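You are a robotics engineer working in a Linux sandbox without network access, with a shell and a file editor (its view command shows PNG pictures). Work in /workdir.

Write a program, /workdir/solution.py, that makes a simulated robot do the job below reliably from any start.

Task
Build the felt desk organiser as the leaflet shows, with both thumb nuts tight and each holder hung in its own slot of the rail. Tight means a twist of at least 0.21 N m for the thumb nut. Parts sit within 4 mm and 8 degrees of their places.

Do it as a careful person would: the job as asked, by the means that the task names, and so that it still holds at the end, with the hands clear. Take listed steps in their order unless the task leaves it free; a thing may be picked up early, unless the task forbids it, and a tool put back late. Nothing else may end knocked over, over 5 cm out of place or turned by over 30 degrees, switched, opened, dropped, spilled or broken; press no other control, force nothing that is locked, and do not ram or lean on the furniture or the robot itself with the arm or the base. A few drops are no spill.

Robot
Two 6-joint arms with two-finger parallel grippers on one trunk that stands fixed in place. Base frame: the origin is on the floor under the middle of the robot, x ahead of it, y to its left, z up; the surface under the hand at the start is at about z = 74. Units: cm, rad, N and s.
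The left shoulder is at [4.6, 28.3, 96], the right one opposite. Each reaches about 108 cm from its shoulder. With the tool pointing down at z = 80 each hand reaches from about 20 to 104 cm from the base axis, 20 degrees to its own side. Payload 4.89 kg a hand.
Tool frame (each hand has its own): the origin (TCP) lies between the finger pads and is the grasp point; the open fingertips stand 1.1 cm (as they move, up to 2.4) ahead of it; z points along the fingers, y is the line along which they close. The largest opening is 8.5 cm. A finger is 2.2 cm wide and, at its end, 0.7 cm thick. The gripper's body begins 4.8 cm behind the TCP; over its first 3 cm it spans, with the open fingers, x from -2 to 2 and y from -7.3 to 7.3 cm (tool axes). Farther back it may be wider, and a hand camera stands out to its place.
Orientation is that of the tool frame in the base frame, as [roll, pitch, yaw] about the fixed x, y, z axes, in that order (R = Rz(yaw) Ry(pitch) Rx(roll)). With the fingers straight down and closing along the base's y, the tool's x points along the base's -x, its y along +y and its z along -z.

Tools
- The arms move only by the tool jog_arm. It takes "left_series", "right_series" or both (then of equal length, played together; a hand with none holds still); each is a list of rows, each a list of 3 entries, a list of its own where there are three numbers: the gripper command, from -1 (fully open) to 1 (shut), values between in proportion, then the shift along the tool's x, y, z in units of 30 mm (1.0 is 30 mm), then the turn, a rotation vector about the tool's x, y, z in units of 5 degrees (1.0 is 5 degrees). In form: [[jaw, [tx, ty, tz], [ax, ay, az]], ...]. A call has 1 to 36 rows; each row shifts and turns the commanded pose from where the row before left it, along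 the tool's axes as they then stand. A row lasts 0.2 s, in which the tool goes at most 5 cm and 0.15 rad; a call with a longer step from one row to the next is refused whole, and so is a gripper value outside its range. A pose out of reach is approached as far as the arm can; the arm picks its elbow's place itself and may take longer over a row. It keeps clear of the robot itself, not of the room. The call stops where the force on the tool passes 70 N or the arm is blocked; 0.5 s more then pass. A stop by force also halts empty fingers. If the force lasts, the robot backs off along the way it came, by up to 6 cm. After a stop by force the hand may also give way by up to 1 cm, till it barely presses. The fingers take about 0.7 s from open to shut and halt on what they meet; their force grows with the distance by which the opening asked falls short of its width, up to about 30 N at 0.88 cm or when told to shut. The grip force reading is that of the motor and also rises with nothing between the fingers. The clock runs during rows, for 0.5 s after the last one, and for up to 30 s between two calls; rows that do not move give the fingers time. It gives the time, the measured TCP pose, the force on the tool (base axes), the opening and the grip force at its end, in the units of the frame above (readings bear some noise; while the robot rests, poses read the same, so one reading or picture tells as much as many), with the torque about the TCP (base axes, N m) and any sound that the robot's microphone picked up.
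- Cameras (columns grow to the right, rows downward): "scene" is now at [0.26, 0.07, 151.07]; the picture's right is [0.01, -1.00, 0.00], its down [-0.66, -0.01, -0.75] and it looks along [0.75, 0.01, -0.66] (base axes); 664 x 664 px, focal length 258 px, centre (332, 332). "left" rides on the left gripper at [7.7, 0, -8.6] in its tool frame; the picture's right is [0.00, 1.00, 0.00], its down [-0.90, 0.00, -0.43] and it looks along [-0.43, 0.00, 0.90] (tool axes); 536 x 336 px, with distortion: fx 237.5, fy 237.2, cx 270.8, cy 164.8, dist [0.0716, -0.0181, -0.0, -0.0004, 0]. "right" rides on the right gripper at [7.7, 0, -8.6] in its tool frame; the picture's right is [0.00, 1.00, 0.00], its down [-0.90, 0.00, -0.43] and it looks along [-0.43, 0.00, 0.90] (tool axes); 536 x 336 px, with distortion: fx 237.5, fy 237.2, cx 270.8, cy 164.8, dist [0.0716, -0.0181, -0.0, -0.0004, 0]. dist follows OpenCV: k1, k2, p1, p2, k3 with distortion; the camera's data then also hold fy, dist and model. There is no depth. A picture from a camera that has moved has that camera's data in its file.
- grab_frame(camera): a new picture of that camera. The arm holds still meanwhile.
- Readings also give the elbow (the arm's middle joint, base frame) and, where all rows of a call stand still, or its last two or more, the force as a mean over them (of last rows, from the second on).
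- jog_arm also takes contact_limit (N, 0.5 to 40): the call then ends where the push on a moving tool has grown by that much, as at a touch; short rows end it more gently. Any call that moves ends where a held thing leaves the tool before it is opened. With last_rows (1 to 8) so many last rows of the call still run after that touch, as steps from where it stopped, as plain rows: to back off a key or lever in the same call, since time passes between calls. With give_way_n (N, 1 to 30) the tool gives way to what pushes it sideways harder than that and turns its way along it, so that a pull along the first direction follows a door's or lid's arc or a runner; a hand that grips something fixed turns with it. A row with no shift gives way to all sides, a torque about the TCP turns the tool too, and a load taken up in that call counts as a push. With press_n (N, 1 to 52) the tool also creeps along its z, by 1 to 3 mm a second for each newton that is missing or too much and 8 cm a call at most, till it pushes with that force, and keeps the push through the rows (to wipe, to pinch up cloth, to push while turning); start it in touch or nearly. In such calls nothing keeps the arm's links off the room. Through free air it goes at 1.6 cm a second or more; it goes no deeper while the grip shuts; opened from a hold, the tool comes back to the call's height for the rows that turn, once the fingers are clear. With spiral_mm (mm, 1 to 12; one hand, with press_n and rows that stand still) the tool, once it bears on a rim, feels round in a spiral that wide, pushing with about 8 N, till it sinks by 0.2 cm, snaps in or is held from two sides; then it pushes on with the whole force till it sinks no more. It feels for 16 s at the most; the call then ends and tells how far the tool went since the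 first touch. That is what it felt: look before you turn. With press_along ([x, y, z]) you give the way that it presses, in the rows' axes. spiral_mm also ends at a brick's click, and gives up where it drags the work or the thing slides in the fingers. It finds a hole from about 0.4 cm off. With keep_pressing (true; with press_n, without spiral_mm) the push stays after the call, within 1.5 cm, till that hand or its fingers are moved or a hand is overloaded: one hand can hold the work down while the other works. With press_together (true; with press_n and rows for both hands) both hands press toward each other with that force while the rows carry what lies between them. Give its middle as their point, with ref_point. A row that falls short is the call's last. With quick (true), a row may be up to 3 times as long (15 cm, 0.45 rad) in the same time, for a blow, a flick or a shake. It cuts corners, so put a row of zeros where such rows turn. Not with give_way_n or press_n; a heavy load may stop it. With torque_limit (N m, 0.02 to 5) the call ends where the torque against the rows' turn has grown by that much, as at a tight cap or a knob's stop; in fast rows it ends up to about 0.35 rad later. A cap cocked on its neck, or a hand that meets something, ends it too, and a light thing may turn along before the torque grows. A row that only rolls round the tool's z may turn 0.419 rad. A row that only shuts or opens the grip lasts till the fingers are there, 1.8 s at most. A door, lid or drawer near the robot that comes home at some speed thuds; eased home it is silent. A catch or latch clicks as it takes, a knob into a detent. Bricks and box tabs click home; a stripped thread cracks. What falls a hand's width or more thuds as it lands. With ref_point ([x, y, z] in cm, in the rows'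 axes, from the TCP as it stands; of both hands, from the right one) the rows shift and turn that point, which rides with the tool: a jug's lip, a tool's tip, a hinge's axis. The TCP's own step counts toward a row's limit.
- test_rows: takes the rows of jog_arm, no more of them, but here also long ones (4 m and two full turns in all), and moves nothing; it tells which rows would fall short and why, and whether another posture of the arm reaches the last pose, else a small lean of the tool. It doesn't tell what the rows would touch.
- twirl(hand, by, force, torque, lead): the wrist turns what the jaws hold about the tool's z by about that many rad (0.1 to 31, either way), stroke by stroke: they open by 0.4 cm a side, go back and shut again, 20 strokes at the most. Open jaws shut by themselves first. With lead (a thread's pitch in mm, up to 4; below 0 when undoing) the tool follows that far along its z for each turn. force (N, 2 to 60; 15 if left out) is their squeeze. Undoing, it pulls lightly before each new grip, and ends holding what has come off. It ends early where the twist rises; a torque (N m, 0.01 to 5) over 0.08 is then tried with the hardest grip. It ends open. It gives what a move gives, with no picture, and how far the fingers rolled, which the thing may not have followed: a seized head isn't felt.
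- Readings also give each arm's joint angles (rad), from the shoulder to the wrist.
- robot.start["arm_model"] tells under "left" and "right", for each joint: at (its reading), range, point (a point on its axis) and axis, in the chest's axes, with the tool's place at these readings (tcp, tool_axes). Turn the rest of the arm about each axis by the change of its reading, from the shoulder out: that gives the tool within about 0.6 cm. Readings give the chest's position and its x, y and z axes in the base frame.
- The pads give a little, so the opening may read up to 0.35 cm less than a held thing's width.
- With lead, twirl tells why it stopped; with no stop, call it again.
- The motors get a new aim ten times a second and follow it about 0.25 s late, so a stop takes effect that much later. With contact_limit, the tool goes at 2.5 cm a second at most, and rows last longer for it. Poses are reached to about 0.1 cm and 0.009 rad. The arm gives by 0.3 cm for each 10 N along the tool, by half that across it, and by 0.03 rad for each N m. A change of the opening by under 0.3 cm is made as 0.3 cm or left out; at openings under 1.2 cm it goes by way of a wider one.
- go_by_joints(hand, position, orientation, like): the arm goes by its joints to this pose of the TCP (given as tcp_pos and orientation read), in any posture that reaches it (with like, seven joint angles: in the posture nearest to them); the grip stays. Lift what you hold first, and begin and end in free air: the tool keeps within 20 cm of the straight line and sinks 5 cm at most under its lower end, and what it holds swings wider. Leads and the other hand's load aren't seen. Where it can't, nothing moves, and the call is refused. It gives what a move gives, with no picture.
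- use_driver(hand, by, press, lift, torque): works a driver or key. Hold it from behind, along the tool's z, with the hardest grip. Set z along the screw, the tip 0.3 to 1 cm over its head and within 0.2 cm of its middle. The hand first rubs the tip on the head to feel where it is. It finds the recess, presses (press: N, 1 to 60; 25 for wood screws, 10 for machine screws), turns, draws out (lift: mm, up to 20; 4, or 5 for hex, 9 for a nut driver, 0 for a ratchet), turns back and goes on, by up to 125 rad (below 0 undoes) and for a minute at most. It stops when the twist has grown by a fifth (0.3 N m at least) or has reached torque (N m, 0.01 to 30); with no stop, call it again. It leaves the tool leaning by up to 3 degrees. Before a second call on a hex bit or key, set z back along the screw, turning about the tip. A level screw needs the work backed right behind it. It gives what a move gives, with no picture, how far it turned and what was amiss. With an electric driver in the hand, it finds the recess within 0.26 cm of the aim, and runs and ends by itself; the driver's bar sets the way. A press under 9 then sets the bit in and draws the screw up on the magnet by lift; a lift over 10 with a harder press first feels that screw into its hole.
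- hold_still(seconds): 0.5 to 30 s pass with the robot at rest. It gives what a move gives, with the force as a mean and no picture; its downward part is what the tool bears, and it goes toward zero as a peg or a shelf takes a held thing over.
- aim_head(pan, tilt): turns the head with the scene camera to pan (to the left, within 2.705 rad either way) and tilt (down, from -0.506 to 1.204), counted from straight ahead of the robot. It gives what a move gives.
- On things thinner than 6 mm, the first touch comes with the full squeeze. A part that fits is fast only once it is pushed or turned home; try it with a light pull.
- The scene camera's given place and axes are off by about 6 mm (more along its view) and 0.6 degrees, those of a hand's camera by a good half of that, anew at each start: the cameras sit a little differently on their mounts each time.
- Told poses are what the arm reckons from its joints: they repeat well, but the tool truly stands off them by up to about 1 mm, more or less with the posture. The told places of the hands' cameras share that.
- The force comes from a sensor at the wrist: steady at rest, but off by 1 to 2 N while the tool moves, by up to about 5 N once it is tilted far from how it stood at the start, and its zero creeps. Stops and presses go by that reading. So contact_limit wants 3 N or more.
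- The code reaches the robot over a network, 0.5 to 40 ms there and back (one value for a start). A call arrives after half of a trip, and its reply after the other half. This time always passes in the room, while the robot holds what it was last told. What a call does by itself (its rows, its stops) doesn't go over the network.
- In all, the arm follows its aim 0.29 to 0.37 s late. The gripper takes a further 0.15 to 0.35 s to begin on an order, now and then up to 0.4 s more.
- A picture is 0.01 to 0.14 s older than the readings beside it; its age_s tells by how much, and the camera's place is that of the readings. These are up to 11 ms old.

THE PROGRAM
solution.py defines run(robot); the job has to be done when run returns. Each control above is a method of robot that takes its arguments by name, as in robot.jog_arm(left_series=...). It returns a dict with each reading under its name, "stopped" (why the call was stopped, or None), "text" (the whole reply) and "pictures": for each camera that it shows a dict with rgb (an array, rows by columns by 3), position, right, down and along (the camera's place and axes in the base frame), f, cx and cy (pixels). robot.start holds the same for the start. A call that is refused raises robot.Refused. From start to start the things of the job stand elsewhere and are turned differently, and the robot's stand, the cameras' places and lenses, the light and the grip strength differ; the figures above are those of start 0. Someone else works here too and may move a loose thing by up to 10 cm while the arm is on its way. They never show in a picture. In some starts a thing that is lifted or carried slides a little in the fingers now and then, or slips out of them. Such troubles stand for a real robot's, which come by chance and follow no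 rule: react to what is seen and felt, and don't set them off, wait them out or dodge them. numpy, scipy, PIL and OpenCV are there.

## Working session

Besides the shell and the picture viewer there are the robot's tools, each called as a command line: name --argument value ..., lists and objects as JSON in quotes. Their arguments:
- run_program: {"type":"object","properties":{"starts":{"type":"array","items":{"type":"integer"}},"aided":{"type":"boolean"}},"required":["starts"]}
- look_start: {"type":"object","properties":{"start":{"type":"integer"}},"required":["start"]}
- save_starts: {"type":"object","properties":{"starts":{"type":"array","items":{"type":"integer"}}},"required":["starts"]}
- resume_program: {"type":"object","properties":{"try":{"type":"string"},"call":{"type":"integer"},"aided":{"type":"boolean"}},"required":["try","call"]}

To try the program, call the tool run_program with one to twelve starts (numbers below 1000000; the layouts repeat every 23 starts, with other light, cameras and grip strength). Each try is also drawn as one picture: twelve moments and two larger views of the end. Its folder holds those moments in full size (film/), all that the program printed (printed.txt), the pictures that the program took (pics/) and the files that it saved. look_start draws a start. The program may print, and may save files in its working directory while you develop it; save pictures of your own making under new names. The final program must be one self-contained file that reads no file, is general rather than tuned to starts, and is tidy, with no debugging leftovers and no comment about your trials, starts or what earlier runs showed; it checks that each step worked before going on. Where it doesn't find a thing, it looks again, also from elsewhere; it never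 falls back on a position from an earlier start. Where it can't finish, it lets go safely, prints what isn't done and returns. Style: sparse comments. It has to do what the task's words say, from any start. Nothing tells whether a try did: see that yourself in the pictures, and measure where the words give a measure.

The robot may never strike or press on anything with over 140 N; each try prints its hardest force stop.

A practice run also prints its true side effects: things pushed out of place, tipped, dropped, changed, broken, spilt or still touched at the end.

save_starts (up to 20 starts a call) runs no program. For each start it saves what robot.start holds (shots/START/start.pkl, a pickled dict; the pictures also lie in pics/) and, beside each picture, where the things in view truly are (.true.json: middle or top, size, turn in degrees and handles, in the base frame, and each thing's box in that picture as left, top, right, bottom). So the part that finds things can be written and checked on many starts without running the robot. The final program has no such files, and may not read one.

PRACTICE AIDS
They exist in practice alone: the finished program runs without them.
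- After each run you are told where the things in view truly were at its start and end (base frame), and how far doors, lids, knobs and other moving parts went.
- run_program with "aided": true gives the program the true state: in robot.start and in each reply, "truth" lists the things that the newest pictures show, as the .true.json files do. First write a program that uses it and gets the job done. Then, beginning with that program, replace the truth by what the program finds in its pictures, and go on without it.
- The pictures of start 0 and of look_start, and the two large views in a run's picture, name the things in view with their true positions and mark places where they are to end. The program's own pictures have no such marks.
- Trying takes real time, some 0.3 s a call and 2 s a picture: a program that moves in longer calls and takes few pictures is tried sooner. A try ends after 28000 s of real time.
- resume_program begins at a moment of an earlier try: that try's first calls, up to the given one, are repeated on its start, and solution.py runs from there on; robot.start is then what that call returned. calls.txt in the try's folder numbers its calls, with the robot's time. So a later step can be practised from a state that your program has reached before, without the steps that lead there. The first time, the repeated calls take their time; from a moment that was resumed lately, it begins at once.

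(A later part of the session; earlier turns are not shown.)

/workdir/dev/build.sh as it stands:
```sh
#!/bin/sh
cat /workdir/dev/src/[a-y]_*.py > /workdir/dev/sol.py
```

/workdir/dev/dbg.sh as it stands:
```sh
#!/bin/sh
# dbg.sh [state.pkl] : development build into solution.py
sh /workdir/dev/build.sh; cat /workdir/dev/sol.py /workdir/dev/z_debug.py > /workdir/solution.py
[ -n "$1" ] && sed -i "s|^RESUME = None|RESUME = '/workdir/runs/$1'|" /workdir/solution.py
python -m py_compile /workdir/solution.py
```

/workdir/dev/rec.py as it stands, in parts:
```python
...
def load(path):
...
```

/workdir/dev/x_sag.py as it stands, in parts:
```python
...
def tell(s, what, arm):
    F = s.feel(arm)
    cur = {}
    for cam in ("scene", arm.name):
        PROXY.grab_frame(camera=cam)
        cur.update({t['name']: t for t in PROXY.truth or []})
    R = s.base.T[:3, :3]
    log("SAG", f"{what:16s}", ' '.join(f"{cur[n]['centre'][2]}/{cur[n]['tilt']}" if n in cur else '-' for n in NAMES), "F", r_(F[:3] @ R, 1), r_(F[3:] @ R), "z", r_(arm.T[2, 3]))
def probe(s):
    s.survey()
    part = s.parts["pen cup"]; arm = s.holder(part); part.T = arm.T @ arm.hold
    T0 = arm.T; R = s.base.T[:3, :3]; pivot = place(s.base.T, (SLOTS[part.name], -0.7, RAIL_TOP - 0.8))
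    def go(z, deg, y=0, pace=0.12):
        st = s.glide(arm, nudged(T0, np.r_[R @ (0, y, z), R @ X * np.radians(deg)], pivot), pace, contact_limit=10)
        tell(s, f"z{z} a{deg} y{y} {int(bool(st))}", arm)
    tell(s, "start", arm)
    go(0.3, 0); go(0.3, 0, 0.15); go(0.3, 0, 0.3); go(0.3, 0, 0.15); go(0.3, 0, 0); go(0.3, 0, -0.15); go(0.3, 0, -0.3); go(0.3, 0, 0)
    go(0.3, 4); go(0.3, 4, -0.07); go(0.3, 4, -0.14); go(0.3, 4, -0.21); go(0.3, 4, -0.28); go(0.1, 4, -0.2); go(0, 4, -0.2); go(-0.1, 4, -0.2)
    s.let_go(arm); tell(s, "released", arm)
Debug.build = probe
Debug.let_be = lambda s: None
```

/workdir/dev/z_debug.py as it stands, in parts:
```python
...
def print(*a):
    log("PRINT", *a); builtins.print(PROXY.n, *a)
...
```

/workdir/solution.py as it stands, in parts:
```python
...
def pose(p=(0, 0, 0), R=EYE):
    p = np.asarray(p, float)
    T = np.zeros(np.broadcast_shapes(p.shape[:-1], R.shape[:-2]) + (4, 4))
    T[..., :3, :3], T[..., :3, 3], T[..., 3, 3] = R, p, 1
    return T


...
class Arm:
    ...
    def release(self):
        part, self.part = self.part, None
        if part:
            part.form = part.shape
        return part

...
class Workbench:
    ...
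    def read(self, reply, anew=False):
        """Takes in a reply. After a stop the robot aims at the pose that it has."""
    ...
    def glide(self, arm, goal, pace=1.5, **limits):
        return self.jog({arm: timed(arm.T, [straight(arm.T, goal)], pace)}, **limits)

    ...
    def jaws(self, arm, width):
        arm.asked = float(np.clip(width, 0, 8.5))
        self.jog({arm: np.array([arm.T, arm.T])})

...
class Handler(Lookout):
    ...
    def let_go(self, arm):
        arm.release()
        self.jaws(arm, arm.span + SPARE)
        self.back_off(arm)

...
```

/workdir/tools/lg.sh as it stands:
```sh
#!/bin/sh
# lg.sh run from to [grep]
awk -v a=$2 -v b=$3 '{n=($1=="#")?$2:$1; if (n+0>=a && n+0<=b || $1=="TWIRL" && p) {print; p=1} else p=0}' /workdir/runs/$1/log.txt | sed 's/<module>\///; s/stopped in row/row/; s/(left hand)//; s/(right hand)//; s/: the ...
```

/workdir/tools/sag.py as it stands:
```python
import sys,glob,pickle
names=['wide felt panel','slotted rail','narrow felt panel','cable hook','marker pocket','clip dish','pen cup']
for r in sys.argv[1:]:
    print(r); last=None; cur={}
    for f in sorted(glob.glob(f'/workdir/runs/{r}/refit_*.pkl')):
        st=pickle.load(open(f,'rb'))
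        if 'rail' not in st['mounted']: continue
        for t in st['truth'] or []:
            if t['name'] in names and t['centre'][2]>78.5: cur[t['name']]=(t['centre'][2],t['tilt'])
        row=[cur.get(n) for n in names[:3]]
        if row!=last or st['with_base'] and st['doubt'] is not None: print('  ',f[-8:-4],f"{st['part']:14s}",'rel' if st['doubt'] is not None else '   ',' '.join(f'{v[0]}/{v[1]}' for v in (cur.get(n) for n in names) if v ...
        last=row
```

```bash
cd /workdir; export OMP_NUM_THREADS=1 OPENBLAS_NUM_THREADS=1; python tools/sag.py 024_start33 024_start34 024_start44 024_start49 | grep -v -e 'top bar' -e 'nut' -e 'narrow'; python - <<'E'
import glob,pickle,numpy as np
for r in sorted(glob.glob('/workdir/runs/024_*')):
    cur={}
    for f in sorted(glob.glob(r+'/refit_*.pkl'))[-6:]:
        for t in pickle.load(open(f,'rb'))['truth'] or []:
            cur[t['name']+(str(t['centre'][1]>-8) if 'post' in t['name'] else '')]=t
    print(r[-11:], [(n[-12:],t['centre'],t['yaw'],t['tilt']) for n,t in cur.items() if any(k in n for k in('post','rail','wide','base'))])
print(t)
E
```

```text
024_start33
   0622 cable hook     rel 79.1/0 83.9/2 87.6/0 82.8/4
   0657 marker pocket  rel 79.0/0 83.7/2 87.4/0 82.5/4 82.3/4
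   0687 clip dish          79.0/0 83.6/1 87.3/1 82.5/3 82.3/3 83.9/1
   0691 clip dish      rel 78.9/0 83.6/2 87.3/0 82.5/4 82.2/4 83.3/4
   0741 pen cup            78.9/0 83.5/2 87.3/0 82.4/4 82.2/4 83.3/4 81.6/1
   0770 pen cup            79.1/0 83.8/0 87.5/0 82.8/2 82.5/2 83.6/2 81.6/1
   0780 pen cup            79.0/0 83.6/2 87.4/0 82.5/4 82.3/4 83.4/4 83.9/1
   0799 pen cup            78.9/0 83.6/2 87.3/0 82.4/4 82.2/4 83.3/4 81.7/0
   0803 pen cup        rel 78.9/0 83.6/2 87.3/0 82.4/4 82.2/4 83.3/4 81.2/4
024_start34
   0583 cable hook         79.1/0 83.9/1 87.6/0 83.0/0
   0587 cable hook     rel 79.1/0 83.9/1 87.6/0 82.8/3
   0622 marker pocket  rel 79.1/0 83.9/2 87.6/0 82.8/4 82.5/4
   0655 clip dish          79.0/0 83.6/2 87.3/0 82.5/4 82.3/4 83.8/0
   0659 clip dish      rel 79.0/0 83.7/2 87.4/0 82.6/4 82.3/4 83.4/4
   0690 pen cup            79.0/0 83.8/1 87.5/1 82.7/3 82.4/3 83.6/3 81.6/0
   0701 pen cup            79.0/0 83.7/2 87.5/0 82.6/4 82.4/4 83.5/4 83.9/1
   0713 pen cup            79.0/0 83.7/2 87.4/0 82.6/4 82.4/4 83.5/4 81.6/1
   0717 pen cup        rel 79.0/0 83.6/2 87.3/0 82.5/4 82.2/4 83.3/4 81.2/4
024_start44
   0511 cable hook     rel 79.1/0 83.9/1 87.6/0 82.8/3
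   0543 marker pocket      79.1/0 83.8/1 87.5/0 82.7/3 82.6/1
   0547 marker pocket  rel 79.0/0 83.7/2 87.4/0 82.6/4 82.3/4
   0628 clip dish          78.9/0 83.5/0 87.2/0 82.5/2 82.2/2 83.7/1
   0632 clip dish      rel 79.0/0 83.6/2 87.4/0 82.5/4 82.3/4 83.4/4
   0681 pen cup            78.9/0 83.6/2 87.3/0 82.4/4 82.2/4 83.3/4 81.7/0
   0685 pen cup        rel 78.9/0 83.5/2 87.3/0 82.4/4 82.2/4 83.3/4 81.1/4
024_start49
   0526 cable hook     rel 79.1/0 83.9/1 87.6/0 82.8/3
   0562 marker pocket  rel 79.1/0 83.9/2 87.6/0 82.7/4 82.5/4
   0592 clip dish          79.1/0 83.9/1 87.6/1 82.8/3 82.5/3 83.8/1
   0596 clip dish      rel 79.0/0 83.7/2 87.4/1 82.6/4 82.4/4 83.5/4
   0629 pen cup        rel 79.0/0 83.7/2 87.4/1 82.6/4 82.4/4 83.5/4 81.3/4
024_start30 [('ganiser base', [76.5, -3.2, 83.0], -83.0, 0), ('ed postFalse', [80.1, -17.9, 82.5], 95.0, 0), ('ved postTrue', [76.5, 12.0, 82.5], -82.0, 0), ('e felt panel', [78.3, -2.9, 79.1], -83.0, 0), ('slotted rail', [77.9, -3.0, 83.9], -83.0, 2)]
024_start33 [('ganiser base', [73.9, -8.3, 83.0], 89.0, 0), ('ed postFalse', [71.7, -23.3, 82.5], 89.0, 0), ('ved postTrue', [72.5, 6.9, 82.5], -91.0, 0), ('e felt panel', [72.1, -8.2, 78.9], -92.0, 0), ('slotted rail', [72.5, -8.2, 83.6], 88.0, 2)]
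024_start34 [('ganiser base', [73.7, -1.3, 83.0], 91.0, 0), ('ed postFalse', [72.1, -16.4, 82.5], 91.0, 0), ('ved postTrue', [71.8, 13.8, 82.5], -90.0, 0), ('e felt panel', [71.9, -1.4, 79.0], 91.0, 0), ('slotted rail', [72.3, -1.4, 83.6], 91.0, 2)]
024_start38 [('ganiser base', [73.5, -6.3, 83.0], -90.0, 0), ('ved postTrue', [75.3, 8.7, 82.5], -89.0, 0), ('ed postFalse', [75.3, -21.5, 82.5], 91.0, 0), ('e felt panel', [75.3, -6.4, 78.9], -90.0, 0), ('slotted rail', [74.9, -6.3, 83.6], -90.0, 2)]
024_start44 [('ganiser base', [77.5, -5.2, 83.0], -58.0, 0), ('ved postTrue', [71.0, 8.6, 82.5], -59.0, 0), ('ed postFalse', [87.1, -17.0, 82.5], 122.0, 0), ('e felt panel', [79.1, -4.2, 78.9], 122.0, 0), ('slotted rail', [78.7, -4.5, 83.5], -58.0, 2)]
024_start49 [('ganiser base', [75.9, -2.3, 83.0], -88.0, 0), ('ed postFalse', [78.2, -17.3, 82.5], 93.0, 0), ('ved postTrue', [77.3, 12.8, 82.5], -90.0, 0), ('e felt panel', [77.7, -2.3, 79.0], -88.0, 0), ('slotted rail', [77.3, -2.2, 83.7], -88.0, 2)]
{'name': 'peg holder', 'centre': [95.3, -31.2, 76.0], 'size': [11.0, 6.0, 4.1], 'yaw': -89.0, 'tilt': 0, 'foot_top_z': [74.0, 78.1]}
```

```bash
cd /workdir; python - <<'E'
s=open('dev/x_sag.py').read()
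a=s.index('    tell(s, "start", arm)'); b=s.index('Debug.build')
s=s[:a]+'''    tell(s, "start", arm)
    def push(v, lim=5):
        s.glide(arm, pose(R @ np.array(v, float)) @ arm.T, 0.12, contact_limit=lim); tell(s, f"  push{v}", arm)
    def cycle():
        arm.release(); s.jaws(arm, 5.4); tell(s, "released", arm)
        s.glide(arm, pose(-0.3 * Z) @ T0, 0.3); s.jaws(arm, 3.75); s.glide(arm, pose(0.1 * Z) @ T0, 0.12)
    push((0, 0.6, 0), 8); cycle()
    push((0.6, 0, 0), 4); push((0, 0.4, 0), 3); cycle()
    push((-0.6, 0, 0), 4); push((0, 0.4, 0), 3); cycle()
    push((0, 0.6, 0), 4); push((0, 0, 0.3), 4); cycle()
    push((0, -0.6, 0), 4); push((0, 0, 0.3), 4); cycle()
    push((0, 0, -0.8), 4); cycle()
    push((0, 0.6, 0), 3); cycle()
    s.let_go(arm); tell(s, "released", arm)
'''+s[b:]
open('dev/x_sag.py','w').write(s)
E
sh dev/dbg.sh 024_start38/refit_0544.pkl; cat dev/x_sag.py >> solution.py
```

```text
(no output)
```

resume_program --try "024_start38" --call 540 --aided true

```text
start 38: the program ran to its end; ended at 1360 s after 101 calls; force stops 0; side effects: none; picture: runs/027_start38/film.png
truly, at the start (base frame, cm): organiser base middle [88.2, -6.2, 83.0], turned -86.0 degrees; grooved post middle [94.3, -27.9, 83.4], turned -92.0 degrees; grooved post middle [94.0, -34.4, 83.4], turned -92.0 degrees; wide felt panel middle [89.1, 31.6, 78.4], turned 0.0 degrees; narrow felt panel middle [89.0, 27.1, 77.3], turned 0.0 degrees; slotted rail middle [89.0, 22.2, 76.0], turned 0.0 degrees; top bar middle [90.1, 14.8, 74.5], turned 1.0 degrees; pen cup middle [72.6, -40.4, 77.7], turned 90.0 degrees; clip dish middle [71.7, -2.0, 75.6], turned -161.0 degrees; marker pocket middle [74.3, -27.2, 76.7], turned 76.0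 degrees; cable hook middle [100.9, -17.0, 76.5], turned -52.0 degrees; thumb nut middle [81.8, -35.0, 74.8], turned -13.0 degrees; thumb nut middle [74.4, -18.6, 74.8], turned 118.0 degrees; peg holder middle [94.2, -31.0, 76.0], turned -92.0 degrees; slotted holder middle [89.0, 27.1, 75.1], turned -90.0 degrees
truly, at the end (base frame, cm): organiser base middle [73.5, -6.3, 83.0], turned -90.0 degrees; grooved post middle [75.3, 8.7, 82.5], turned -89.0 degrees; grooved post middle [75.3, -21.5, 82.5], turned 91.0 degrees; wide felt panel middle [75.3, -6.4, 79.0], turned -90.0 degrees; narrow felt panel middle [75.3, -6.4, 87.4], turned -90.0 degrees; slotted rail middle [74.9, -6.4, 83.6], turned -90.0 degrees; top bar middle [75.3, -6.4, 90.7], turned -90.0 degrees; pen cup middle [72.4, 3.8, 81.3], turned -90.0 degrees; clip dish middle [72.4, -3.0, 83.4], turned -90.0 degrees; marker pocket middle [73.1, -9.7, 82.3], turned -90.0 degrees; cable hook middle [72.8, -16.5, 82.5], turned -90.0 degrees; thumb nut middle [75.3, -21.8, 92.0], turned 162.0 degrees; thumb nut middle [75.3, 9.2, 92.0], turned -39.0 degrees; slotted holder middle [89.0, 27.1, 75.1], turned -90.0 degrees; peg holder middle [94.2, -31.0, 76.0], turned -92.0 degrees
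101 Not done: pen cup
calls 101 clock 1360 wall 197 cpu 1 MB 89
```

```bash
cd /workdir; grep SAG runs/027_start38/log.txt | cut -c1-200
```

```text
# 3 SAG start            78.9/0 83.6/2 87.3/0 82.5/4 82.2/4 83.4/4 81.6/1 F [0.3, 0.2, -1.6] [0.02, 0.05, 0.04] z 83.91
# 7 SAG   push(0, 0.6, 0) 79.1/0 83.9/0 87.6/0 82.8/2 82.6/2 83.7/2 81.7/0 F [0.4, -0.8, -0.8] [0.01, 0.07, 0.03] z 83.9
# 11 SAG released         79.0/0 83.6/2 87.3/0 82.5/4 82.3/4 83.4/4 81.2/4 F [0.3, 0.2, -1.0] [0.01, 0.06, 0.05] z 83.91
# 18 SAG   push(0.6, 0, 0) 79.1/0 83.9/2 87.6/0 82.8/4 82.5/4 83.6/4 81.8/4 F [-0.1, 3.2, -1.1] [-0.01, 0.07, 0.05] z 84.05
# 22 SAG   push(0, 0.4, 0) 79.1/0 83.8/2 87.5/0 82.7/4 82.5/4 83.6/4 81.7/4 F [1.1, -0.6, -1.3] [-0.03, 0.14, 0.04] z 84.02
# 26 SAG released         79.0/0 83.6/2 87.3/0 82.5/4 82.3/4 83.4/4 81.2/4 F [0.7, 0.2, -0.7] [0.0, 0.09, 0.03] z 84.02
# 33 SAG   push(-0.6, 0, 0) 79.1/0 83.9/2 87.6/0 82.8/4 82.5/4 83.6/4 81.7/4 F [0.4, 0.6, -1.1] [-0.01, 0.09, 0.01] z 84.08
# 37 SAG   push(0, 0.4, 0) 79.1/0 83.9/2 87.6/0 82.8/4 82.5/4 83.6/4 81.7/4 F [0.5, -0.9, -1.7] [0.1, 0.08, 0.0] z 84.06
# 41 SAG released         79.0/0 83.6/2 87.3/0 82.5/4 82.3/4 83.4/4 81.2/4 F [0.4, 0.1, -1.3] [0.06, 0.08, 0.03] z 84.06
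# 48 SAG   push(0, 0.6, 0) 79.0/0 83.8/2 87.5/0 82.6/4 82.4/4 83.5/4 81.7/4 F [0.7, -0.7, -1.8] [0.02, 0.09, 0.04] z 84.06
# 52 SAG   push(0, 0, 0.3) 79.0/0 83.7/2 87.4/0 82.6/4 82.3/4 83.4/4 81.9/4 F [0.4, -0.3, -1.7] [-0.02, 0.06, 0.02] z 84.28
# 56 SAG released         79.0/0 83.6/2 87.3/0 82.5/4 82.3/4 83.4/4 81.2/4 F [0.5, 0.6, -1.6] [-0.02, 0.07, 0.03] z 84.28
# 63 SAG   push(0, -0.6, 0) 79.0/0 83.7/2 87.4/0 82.5/4 82.3/4 83.5/4 81.5/4 F [1.7, 0.1, -2.1] [0.01, 0.24, 0.06] z 83.97
# 67 SAG   push(0, 0, 0.3) 79.0/0 83.6/2 87.3/0 82.5/4 82.3/4 83.4/4 81.8/4 F [0.4, -0.6, -1.9] [0.01, 0.08, 0.0] z 84.23
# 71 SAG released         79.0/0 83.6/2 87.3/0 82.5/4 82.3/4 83.4/4 81.2/4 F [0.4, -0.4, -1.4] [0.12, 0.06, 0.03] z 84.23
# 78 SAG   push(0, 0, -0.8) 78.8/0 83.3/2 87.0/0 82.2/4 82.0/4 83.1/4 80.9/4 F [0.2, -3.1, 1.7] [0.04, 0.15, 0.13] z 83.32
# 82 SAG released         78.9/0 83.4/2 87.1/0 82.3/4 82.0/4 83.2/4 81.0/4 F [1.3, -0.4, -0.4] [0.06, 0.19, 0.07] z 83.22
# 89 SAG   push(0, 0.6, 0) 79.0/0 83.7/2 87.4/0 82.6/4 82.4/4 83.5/4 81.3/4 F [0.9, 0.4, -0.1] [-0.06, 0.16, -0.03] z 83.96
# 93 SAG released         79.0/0 83.7/2 87.4/0 82.6/4 82.3/4 83.4/4 81.3/4 F [1.1, 0.8, -0.7] [-0.08, 0.16, 0.05] z 83.96
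# 101 SAG released         79.0/0 83.6/2 87.4/0 82.5/4 82.3/4 83.4/4 81.3/4 F [1.1, 0.6, -1.2] [-0.02, 0.15, 0.04] z 88.92
```

```bash
cd /workdir; python - <<'E'
s=open('dev/x_sag.py').read()
a=s.index('    tell(s, "start", arm)'); b=s.index('Debug.build')
s=s[:a]+'''    def push(v, lim=5, say=True):
        s.glide(arm, pose(R @ np.array(v, float)) @ arm.T, 0.08, contact_limit=lim)
        if say: tell(s, f"  push{v}", arm)
    def opening():
        arm.release(); s.jaws(arm, 5.2); tell(s, "released", arm)
    def closing():
        s.jaws(arm, 3.75)
    push((0, 0.6, 0), 4); opening()
    for up, down in ((0.4, -0.15), (0.45, -0.25), (0.3, 0), (0.2, 0), (0.6, -0.4)):
        s.glide(arm, T0, 0.3); closing(); tell(s, "  gripped", arm); push((0, 0, up))
        if down: push((0, 0, down))
        opening()
    s.let_go(arm); tell(s, "released", arm)
'''+s[b:]
open('dev/x_sag.py','w').write(s)
E
sh dev/dbg.sh 024_start38/refit_0544.pkl; cat dev/x_sag.py >> solution.py
```

```text
(no output)
```

resume_program --try "024_start38" --call 540 --aided true

```text
start 38: the program ran to its end; ended at 1342 s after 90 calls; force stops 0; side effects: none; picture: runs/028_start38/film.png
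truly, at the start (base frame, cm): organiser base middle [88.2, -6.2, 83.0], turned -86.0 degrees; grooved post middle [94.3, -27.9, 83.4], turned -92.0 degrees; grooved post middle [94.0, -34.4, 83.4], turned -92.0 degrees; wide felt panel middle [89.1, 31.6, 78.4], turned 0.0 degrees; narrow felt panel middle [89.0, 27.1, 77.3], turned 0.0 degrees; slotted rail middle [89.0, 22.2, 76.0], turned 0.0 degrees; top bar middle [90.1, 14.8, 74.5], turned 1.0 degrees; pen cup middle [72.6, -40.4, 77.7], turned 90.0 degrees; clip dish middle [71.7, -2.0, 75.6], turned -161.0 degrees; marker pocket middle [74.3, -27.2, 76.7], turned 76.0 degrees; cable hook middle [100.9, -17.0, 76.5], turned -52.0 degrees; thumb nut middle [81.8, -35.0, 74.8], turned -13.0 degrees; thumb nut middle [74.4, -18.6, 74.8], turned 118.0 degrees; peg holder middle [94.2, -31.0, 76.0], turned -92.0 degrees; slotted holder middle [89.0, 27.1, 75.1], turned -90.0 degrees
truly, at the end (base frame, cm): organiser base middle [73.5, -6.3, 83.0], turned -90.0 degrees; grooved post middle [75.3, 8.7, 82.5], turned -89.0 degrees; grooved post middle [75.3, -21.5, 82.5], turned 91.0 degrees; wide felt panel middle [75.3, -6.4, 78.9], turned -90.0 degrees; narrow felt panel middle [75.3, -6.4, 87.3], turned -90.0 degrees; slotted rail middle [74.9, -6.3, 83.6], turned -90.0 degrees; top bar middle [75.3, -6.4, 90.7], turned -90.0 degrees; pen cup middle [72.4, 3.8, 81.2], turned -90.0 degrees; clip dish middle [72.4, -2.9, 83.3], turned -90.0 degrees; marker pocket middle [73.1, -9.7, 82.2], turned -90.0 degrees; cable hook middle [72.8, -16.5, 82.5], turned -90.0 degrees; thumb nut middle [75.3, -21.8, 92.0], turned 162.0 degrees; thumb nut middle [75.3, 9.2, 92.0], turned -39.0 degrees; slotted holder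 middle [89.0, 27.1, 75.1], turned -90.0 degrees; peg holder middle [94.2, -31.0, 76.0], turned -92.0 degrees
90 Not done: pen cup
calls 90 clock 1342 wall 179 cpu 1 MB 89
```

```bash
cd /workdir; grep SAG runs/028_start38/log.txt | cut -c1-200
```

```text
# 4 SAG   push(0, 0.6, 0) 79.1/0 83.9/0 87.6/0 82.8/2 82.6/2 83.7/2 81.7/1 F [0.3, -0.7, -1.3] [0.04, 0.07, 0.01] z 83.92
# 8 SAG released         79.0/0 83.6/2 87.3/0 82.5/4 82.3/4 83.4/4 81.2/4 F [0.6, 0.4, -1.3] [0.0, 0.12, 0.05] z 83.93
# 13 SAG   gripped        78.9/0 83.6/2 87.3/0 82.5/4 82.2/4 83.3/4 81.2/4 F [0.8, -0.3, -1.3] [0.05, 0.14, 0.05] z 83.91
# 17 SAG   push(0, 0, 0.4) 78.9/0 83.6/2 87.3/0 82.5/4 82.2/4 83.3/4 81.6/4 F [0.3, 0.5, -1.5] [-0.09, 0.08, 0.01] z 84.23
# 21 SAG   push(0, 0, -0.15) 78.9/0 83.6/2 87.3/0 82.4/4 82.2/4 83.3/4 81.4/4 F [0.2, 0.8, -1.1] [-0.05, 0.04, 0.0] z 84.13
# 25 SAG released         78.9/0 83.6/2 87.3/0 82.4/4 82.2/4 83.3/4 81.2/4 F [0.1, 0.4, -0.8] [-0.04, 0.03, 0.0] z 84.13
# 30 SAG   gripped        78.9/0 83.5/2 87.3/0 82.4/4 82.2/4 83.3/4 81.2/4 F [1.0, -0.4, -0.6] [0.08, 0.15, 0.06] z 83.94
# 34 SAG   push(0, 0, 0.45) 79.0/0 83.7/2 87.4/0 82.5/4 82.3/4 83.4/4 81.5/4 F [0.4, -0.5, -1.3] [-0.03, 0.05, 0.03] z 84.35
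# 38 SAG   push(0, 0, -0.25) 79.0/0 83.7/2 87.4/0 82.6/4 82.3/4 83.4/4 81.4/4 F [0.7, -3.2, -0.0] [0.03, 0.12, 0.04] z 84.16
# 42 SAG released         79.0/0 83.6/2 87.3/0 82.5/4 82.3/4 83.4/4 81.2/4 F [0.7, -0.7, -0.9] [0.15, 0.11, 0.04] z 84.14
# 47 SAG   gripped        78.9/0 83.6/2 87.3/0 82.5/4 82.2/4 83.3/4 81.2/4 F [0.6, -0.0, -1.3] [0.02, 0.09, 0.05] z 83.84
# 51 SAG   push(0, 0, 0.3) 78.9/0 83.6/2 87.3/0 82.5/4 82.2/4 83.4/4 81.5/4 F [0.9, -0.3, -1.6] [-0.03, 0.15, 0.05] z 84.11
# 55 SAG released         79.0/0 83.6/2 87.4/0 82.5/4 82.3/4 83.4/4 81.3/4 F [0.7, -0.0, -1.1] [0.04, 0.11, 0.04] z 84.21
# 60 SAG   gripped        79.0/0 83.7/2 87.4/0 82.5/4 82.3/4 83.4/4 81.3/4 F [1.4, -3.3, -0.3] [0.04, 0.18, 0.06] z 83.95
# 64 SAG   push(0, 0, 0.2) 79.1/0 83.8/2 87.5/0 82.7/4 82.5/4 83.6/4 81.5/4 F [1.5, -3.4, -1.3] [0.03, 0.2, 0.07] z 84.13
# 68 SAG released         79.0/0 83.6/2 87.4/0 82.5/4 82.3/4 83.4/4 81.3/4 F [1.2, -0.2, -0.4] [0.03, 0.19, 0.07] z 84.09
# 73 SAG   gripped        78.9/0 83.6/2 87.3/0 82.5/4 82.2/4 83.3/4 81.2/4 F [0.7, -0.4, -1.0] [0.06, 0.1, 0.03] z 83.91
# 77 SAG   push(0, 0, 0.6) 79.1/0 83.8/2 87.6/0 82.7/4 82.5/4 83.6/4 81.9/4 F [0.8, -3.0, -0.4] [-0.06, 0.1, 0.03] z 84.55
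# 81 SAG   push(0, 0, -0.4) 79.0/0 83.6/2 87.3/0 82.5/4 82.3/4 83.4/4 81.4/4 F [0.8, 0.1, -1.2] [-0.02, 0.09, 0.03] z 84.08
# 85 SAG released         78.9/0 83.6/2 87.3/0 82.5/4 82.2/4 83.3/4 81.2/4 F [1.0, -0.0, -0.5] [0.03, 0.12, 0.05] z 84.08
# 90 SAG released         78.9/0 83.6/2 87.3/0 82.5/4 82.2/4 83.3/4 81.2/4 F [0.5, 0.3, -1.2] [0.03, 0.09, 0.03] z 88.91
```

```bash
cd /workdir; f() { tools/lg.sh $1 $2 $3 | grep -v TEST | sed 's/base moved[^e]*e[^e]*err/B err/' | cut -c1-230; echo; }; f 024_start30 530 570; f 024_start44 572 632; f 024_start34 548 587
```

```text
# 533 refit pen cup n3 seen [0.5,0.46] moved [-0.19,0.0,0.15] 0.2deg err[-0.08,-0.0,0.21] yaw-82.7/-83.0 tilt0.3/0 B err[-0.01,-0.04,0.05] yaw-82.8/-83.0 tilt0.0/0 off [-0.12,-1.65,2.28] 0.3
  534 t1262 _run_module_as_main/insert r p[72.35,6.45,86.81] F[-0.9,2.1,1.5] M[-0.31,-0.06,-0.13] w4.6
  535 t1263 enter/settle r p[73.59,6.59,86.65] F[-2.3,0.9,0.1] M[-0.22,-0.12,-0.07] w4.6
  536 t1265 enter/feel r p[73.58,6.61,86.66] F[-1.8,1.2,0.7] M[-0.22,-0.06,-0.08] w4.6
  537 t1267 enter/lower r p[73.6,6.6,86.35] F[-1.7,1.4,0.7] M[-0.24,-0.08,-0.11] w4.6 STOP row 7  limit
  538 t1268 lower/feel r p[73.6,6.6,86.36] F[-1.7,1.8,0.9] M[-0.29,-0.08,-0.12] w4.6
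  539 t1269 enter/lower r p[73.6,6.6,86.36] F[-1.2,1.7,0.6] M[-0.27,-0.04,-0.12] w4.6
  540 t1271 enter/lower r p[73.62,6.6,86.25] F[-1.3,1.9,1.0] M[-0.3,-0.02,-0.13] w4.6 STOP row 5  limit
  541 t1272 lower/feel r p[73.62,6.6,86.26] F[-1.5,2.1,1.4] M[-0.33,-0.03,-0.13] w4.6
  542 t1273 enter/lower r p[73.62,6.6,86.26] F[-1.4,2.1,1.3] M[-0.31,-0.02,-0.14] w4.6
  543 t1274 enter/lower r p[73.64,6.6,86.13] F[-1.6,1.9,0.8] M[-0.3,-0.06,-0.14] w4.6 STOP row 5  limit
  544 t1276 lower/feel r p[73.63,6.61,86.15] F[-1.9,1.6,0.6] M[-0.25,-0.12,-0.13] w4.6
  545 t1277 give_up/draw_out r p[73.63,6.61,86.95] F[-1.5,2.1,1.1] M[-0.34,0.0,-0.15] w4.6
# 545 PRINT the pen cup did not go in
# 545 plan pen cup right mount cost 1.8 tool z[0.25,0.04,-0.97] x[-0.96,-0.12,-0.25] at [0.0,-2.1,6.8]
  547 t1278 insert/travel r p[72.44,6.43,86.89] F[-0.7,1.8,1.2] M[-0.26,-0.04,-0.12] w4.6
# 554 refit pen cup n3 seen [0.46,0.41,0.42] moved [0.01,0.0,-0.03] 0.2deg err[-0.05,0.03,0.11] yaw-82.7/-83.0 tilt0.5/0 B err[-0.01,-0.01,0.05] yaw-82.8/-83.0 tilt0.0/0 off [0.03,-1.24,2.18] 0.5
  555 t1289 _run_module_as_main/insert r p[72.4,6.44,86.96] F[-1.0,1.5,1.2] M[-0.22,-0.09,-0.1] w4.6
  556 t1291 enter/settle r p[73.55,6.66,86.66] F[-0.9,1.9,1.0] M[-0.3,-0.08,-0.11] w4.6
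  557 t1292 enter/settle r p[73.61,6.66,86.76] F[-1.9,2.0,0.5] M[-0.28,-0.11,-0.11] w4.6
  558 t1292 enter/settle r p[73.62,6.67,86.65] F[-4.1,1.2,1.4] M[-0.25,-0.1,-0.12] w4.6
  559 t1294 enter/feel r p[73.62,6.67,86.64] F[-3.7,1.9,1.3] M[-0.33,-0.03,-0.14] w4.6
  560 t1297 enter/lower r p[73.63,6.65,85.65] F[-4.1,1.4,2.1] M[-0.24,-0.06,-0.11] w4.6
  561 t1299 insert/seat_down r p[73.64,6.6,84.85] F[-4.5,1.7,2.5] M[-0.29,-0.13,-0.12] w4.6
# 566 refit pen cup n2 seen [0.42,0.42,0.36,0.39] moved [-0.08,-0.02,0.14] 0.5deg err[-0.2,-0.06,0.28] yaw-82.8/-83.0 tilt0.7/0 B err[0.14,0.04,0.05] yaw-82.5/-83.0 tilt0.0/0 off [0.08,-0.18,0.25]
  567 t1310 let_go/jaws r p[73.74,6.59,84.81] F[-1.2,1.7,1.1] M[-0.26,-0.11,-0.1] w5.48
  568 t1313 let_go/back_off r p[72.54,6.52,89.58] F[-1.1,2.4,1.7] M[-0.34,-0.1,-0.15] w5.48
# 570 refit pen cup n2 seen [0.48,0.48] moved [0.02,0.01,-0.05] 3.9deg err[-0.29,-0.05,0.36] yaw-83.2/-83.0 tilt4.5/4 B err[-0.02,-0.09,0.05] yaw-83.1/-83.0 tilt0.0/0 off [-0.01,-0.11,0.2] 4.5

  572 t1299 enter/feel l p[74.55,-3.08,86.35] F[-5.9,-2.3,-0.2] M[-0.12,0.04,-0.15] w4.6
  573 t1301 enter/lower l p[74.59,-3.13,86.05] F[-4.0,-2.0,0.8] M[-0.12,0.03,-0.08] w4.6 STOP row 8  limit
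  574 t1302 lower/feel l p[74.59,-3.14,86.06] F[-6.6,-3.5,0.6] M[-0.15,0.08,-0.17] w4.6
  575 t1303 enter/lower l p[74.6,-3.13,86.12] F[-6.6,-3.3,0.6] M[-0.17,0.07,-0.17] w4.6
  576 t1306 enter/lower l p[74.59,-3.16,85.64] F[-3.8,-2.0,0.6] M[-0.12,0.05,-0.12] w4.6 STOP row 9  limit
  577 t1307 lower/feel l p[74.6,-3.13,85.65] F[-6.6,-3.4,0.6] M[-0.12,0.1,-0.18] w4.6
  578 t1308 enter/lower l p[74.58,-3.1,85.75] F[-4.1,-3.8,0.2] M[-0.14,0.03,-0.17] w4.6
  579 t1309 enter/lower l p[74.57,-3.1,85.71] F[-3.7,-1.9,0.0] M[-0.11,0.06,-0.12] w4.6 STOP row 3  limit
  580 t1311 lower/feel l p[74.57,-3.11,85.71] F[-6.6,-3.4,0.2] M[-0.13,0.05,-0.17] w4.6
  581 t1311 enter/lower l p[74.56,-3.09,85.75] F[-4.2,-3.8,-0.1] M[-0.12,0.03,-0.14] w4.6
  582 t1312 enter/lower l p[74.57,-3.11,85.73] F[-3.9,-2.5,0.1] M[-0.06,0.01,-0.09] w4.6 STOP row 3  limit
  583 t1314 lower/feel l p[74.53,-3.09,85.7] F[-4.4,-3.3,-0.1] M[-0.15,0.02,-0.14] w4.6
  584 t1315 enter/lower l p[74.54,-3.11,85.76] F[-6.2,-1.5,-0.2] M[-0.09,0.05,-0.11] w4.6
  585 t1317 enter/lower l p[74.6,-3.15,85.57] F[-4.1,-1.5,0.3] M[-0.11,0.02,-0.07] w4.6 STOP row 7  limit
  586 t1318 lower/feel l p[74.63,-3.19,85.58] F[-6.1,-2.3,0.2] M[-0.09,0.08,-0.12] w4.6
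  587 t1319 enter/lower l p[74.64,-3.2,85.58] F[-5.9,-2.3,0.2] M[-0.11,0.07,-0.12] w4.6
  588 t1320 give_up/draw_out l p[74.61,-3.13,86.32] F[-5.4,-2.3,-2.6] M[-0.11,0.12,-0.13] w4.6
# 588 PRINT the clip dish did not go in
# 588 plan clip dish left set down cost 8.3 tool z[-0.01,-0.0,-1.0] x[-0.84,-0.54,0.01] at [0.1,-1.8,2.1]
  589 t1325 lift/draw_out l p[71.43,-1.11,90.33] F[-0.1,0.5,-0.3] M[-0.07,0.01,0.01] w4.6
  591 t1332 set_down/travel l p[66.09,19.61,78.55] F[-0.4,-4.1,-0.5] M[0.18,0.0,0.0] w4.6
# 592 refit clip dish n1 seen [0.59] moved [0.05,0.32,0.1] 0.6deg err[-0.04,0.43,0.34] yaw0.3/0.0 tilt65.3/65
  593 t1333 _run_module_as_main/set_down l p[66.06,19.25,77.04] F[-0.5,-4.6,-0.7] M[0.19,-0.01,-0.01] w4.6
  594 t1335 _run_module_as_main/set_down l p[66.09,19.27,76.79] F[-0.6,-4.5,0.5] M[0.24,-0.04,0.04] w4.6 STOP row 6  limit
  595 t1336 let_go/jaws l p[66.09,19.27,76.79] F[-0.7,-4.5,-0.1] M[0.24,-0.01,0.01] w5.45
  596 t1338 let_go/back_off l p[66.11,23.84,78.87] F[-0.6,-5.0,-0.6] M[0.18,-0.03,0.02] w5.45
# 596 plan clip dish left mount cost 2.9 tool z[-0.0,-0.57,-0.82] x[0.0,0.82,-0.57] at [0.0,-2.5,2.6]
  600 t1350 take/travel l p[66.09,25.32,85.39] F[-1.0,-2.0,-0.1] M[0.23,-0.12,0.06] w5.45
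  601 t1352 take/travel l p[66.1,25.44,85.65] F[-1.0,-2.0,-0.6] M[0.19,-0.11,0.05] w5.45
  602 t1353 take/jaws l p[66.1,25.44,85.66] F[-1.0,-1.9,-0.4] M[0.18,-0.11,0.04] w7.65
# 603 refit clip dish n1 seen [0.48] moved [0.0,-0.06,-0.0] 0.0deg err[-0.04,0.43,-0.07] yaw-0.2/0.0 tilt65.0/64
  604 t1355 _run_module_as_main/take l p[66.08,22.49,81.39] F[-1.0,-2.1,-0.5] M[0.21,-0.07,0.04] w7.65
  605 t1358 _run_module_as_main/take l p[65.99,19.69,77.41] F[-0.6,-1.9,-0.2] M[0.2,-0.05,0.02] w7.65
# 606 refit clip dish n1 seen [0.36] moved [0.07,-0.02,0.0] 0.0deg err[0.03,0.41,-0.07] yaw-0.2/0.0 tilt65.0/64
  607 t1359 take/settle l p[66.21,19.68,77.43] F[-0.7,-2.1,-0.2] M[0.24,-0.05,0.02] w7.65
  608 t1360 take/jaws l p[66.21,19.68,77.43] F[-0.7,-2.1,0.3] M[0.25,-0.08,0.04] w4.65
  609 t1362 lift/draw_out l p[66.19,19.67,78.92] F[-0.8,-1.9,-1.0] M[0.17,-0.07,0.02] w4.65
  611 t1368 insert/travel l p[72.81,-4.04,86.86] F[-0.3,0.4,-0.4] M[-0.06,-0.02,0.0] w4.65
# 618 refit clip dish n3 seen [0.52,0.59] moved [-0.11,-0.12,-0.22] 0.5deg err[0.09,0.02,0.15] yaw-57.9/-59.0 tilt0.5/1 B err[0.07,-0.06,0.05] yaw-57.6/-58.0 tilt0.0/0 off [-0.14,-1.54,1.87] 0.5
  619 t1382 _run_module_as_main/insert l p[73.17,-4.1,87.23] F[-0.3,0.3,-0.4] M[-0.07,-0.03,0.03] w4.65
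  620 t1385 enter/settle l p[74.25,-3.29,87.08] F[-3.4,-1.6,0.7] M[-0.15,0.03,0.07] w4.65
  621 t1386 enter/settle l p[74.24,-3.31,87.03] F[-4.3,-1.5,0.8] M[-0.17,0.04,0.06] w4.65
  622 t1387 enter/feel l p[74.23,-3.29,87.01] F[-4.2,-1.6,0.7] M[-0.17,0.05,0.06] w4.65
  623 t1390 enter/lower l p[74.26,-3.31,85.98] F[-4.8,-2.9,1.4] M[-0.19,0.06,0.08] w4.65
  624 t1392 insert/seat_down l p[74.27,-3.28,85.16] F[-4.9,-3.1,2.3] M[-0.11,0.11,0.14] w4.6
# 628 refit clip dish n2 seen [0.54,0.53] moved [-0.16,-0.09,-0.1] 0.0deg err[-0.09,-0.03,0.05] yaw-57.5/-58.0 tilt0.2/1 B err[0.09,-0.09,0.05] yaw-57.6/-58.0 tilt0.0/0 off [-0.02,-0.08,-0.03] 0.
  629 t1397 let_go/jaws l p[74.29,-3.32,85.11] F[-0.3,0.5,0.6] M[-0.13,0.03,0.01] w5.4
  630 t1400 let_go/back_off l p[72.27,-4.51,89.34] F[-0.7,0.5,-0.2] M[-0.11,-0.07,-0.02] w5.4
# 632 refit clip dish n2 seen [0.65,0.69] moved [-0.09,-0.03,-0.08] 0.3deg err[-0.08,-0.06,0.27] yaw-57.4/-58.0 tilt0.3/4 B err[0.05,-0.08,0.05] yaw-57.6/-58.0 tilt0.0/0 off [-0.01,-0.14,-0.11] 0.
# 632 plan pen cup right set down cost 7.0 tool z[0.0,0.0,-1.0] x[-0.9,-0.44,-0.0] at [0.0,-2.1,4.7]

  548 t1390 insert/travel l p[77.41,8.76,85.38] F[-1.1,-0.4,2.1] M[0.07,-0.23,-0.02] w2.8
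# 557 refit cable hook n3 seen [0.64,0.66] moved [-0.01,-0.03,-0.04] 1.0deg err[-0.08,0.02,0.01] yaw90.8/92.0 tilt0.8/0 B err[0.04,-0.14,0.05] yaw90.9/91.0 tilt0.0/0 off [-0.02,-1.38,2.13] 0.8
  558 t1408 _run_module_as_main/insert l p[77.29,8.77,85.42] F[-0.9,-0.7,1.9] M[0.12,-0.19,-0.06] w2.8
  559 t1409 enter/settle l p[76.04,8.81,85.17] F[-0.4,-0.7,1.4] M[0.12,-0.17,-0.04] w2.8
  560 t1411 enter/feel l p[76.04,8.81,85.16] F[-0.6,-0.6,1.4] M[0.12,-0.16,-0.03] w2.8
  561 t1412 enter/lower l p[76.02,8.81,85.12] F[-0.1,-1.0,1.2] M[0.16,-0.2,-0.05] w2.8 STOP row 3  limit
  562 t1413 lower/feel l p[76.02,8.81,85.12] F[-0.3,-1.0,1.7] M[0.16,-0.2,-0.05] w2.8
  563 t1414 give_up/draw_out l p[76.02,8.74,85.39] F[-0.3,-1.0,1.4] M[0.13,-0.24,-0.05] w2.8
# 563 PRINT the cable hook did not go in
# 563 plan cable hook left mount cost 0.1 tool z[-0.28,-0.01,-0.96] x[-0.96,-0.01,0.28] at [0.0,-3.0,2.8]
  567 t1421 insert/travel l p[77.23,8.77,85.36] F[-0.9,-1.2,1.4] M[0.16,-0.21,-0.08] w2.8
# 574 refit cable hook n3 seen [0.65,0.76] moved [0.02,0.02,-0.06] 0.3deg err[0.03,0.0,-0.08] yaw90.8/92.0 tilt0.2/1 B err[0.07,-0.1,0.05] yaw90.7/91.0 tilt0.0/0 off [-0.07,-1.24,2.13] 0.2
  575 t1429 _run_module_as_main/insert l p[77.35,8.88,85.48] F[-1.1,-0.5,1.2] M[0.07,-0.2,-0.03] w2.8
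  576 t1430 enter/settle l p[76.14,8.69,85.24] F[-1.0,-0.4,1.8] M[0.08,-0.22,-0.03] w2.8
  577 t1432 enter/feel l p[76.14,8.69,85.22] F[-0.9,-0.5,1.7] M[0.09,-0.19,-0.03] w2.8
  578 t1435 enter/lower l p[76.08,8.78,84.16] F[-0.9,0.1,3.4] M[0.06,-0.23,-0.06] w2.8
  579 t1437 insert/seat_down l p[76.12,8.76,83.33] F[-0.2,0.1,2.4] M[0.02,-0.12,0.0] w2.8
# 583 refit cable hook n2 seen [0.68,0.76] moved [-0.03,-0.0,0.03] 0.0deg err[-0.06,-0.04,-0.01] yaw90.8/92.0 tilt0.3/0 B err[0.19,-0.24,0.05] yaw90.8/91.0 tilt0.0/0 off [0.14,0.06,0.11] 0.4
  584 t1441 let_go/jaws l p[76.12,8.73,83.34] F[-1.4,-0.7,2.5] M[0.11,-0.29,-0.03] w3.65
  585 t1443 let_go/back_off l p[77.39,8.8,88.15] F[-1.5,-1.0,1.8] M[0.16,-0.27,-0.07] w3.65
# 587 refit cable hook n2 seen [0.55,0.76] moved [-0.11,-0.04,-0.27] 3.5deg err[-0.07,0.02,-0.06] yaw90.9/91.0 tilt3.2/3 B err[0.07,-0.25,0.05] yaw90.6/91.0 tilt0.0/0 off [0.11,0.08,-0.16] 3.2
# 587 plan marker pocket left mount cost 1.2 tool z[0.0,-0.26,-0.97] x[0.0,-0.97,0.26] at [0.0,-2.5,2.9]
```

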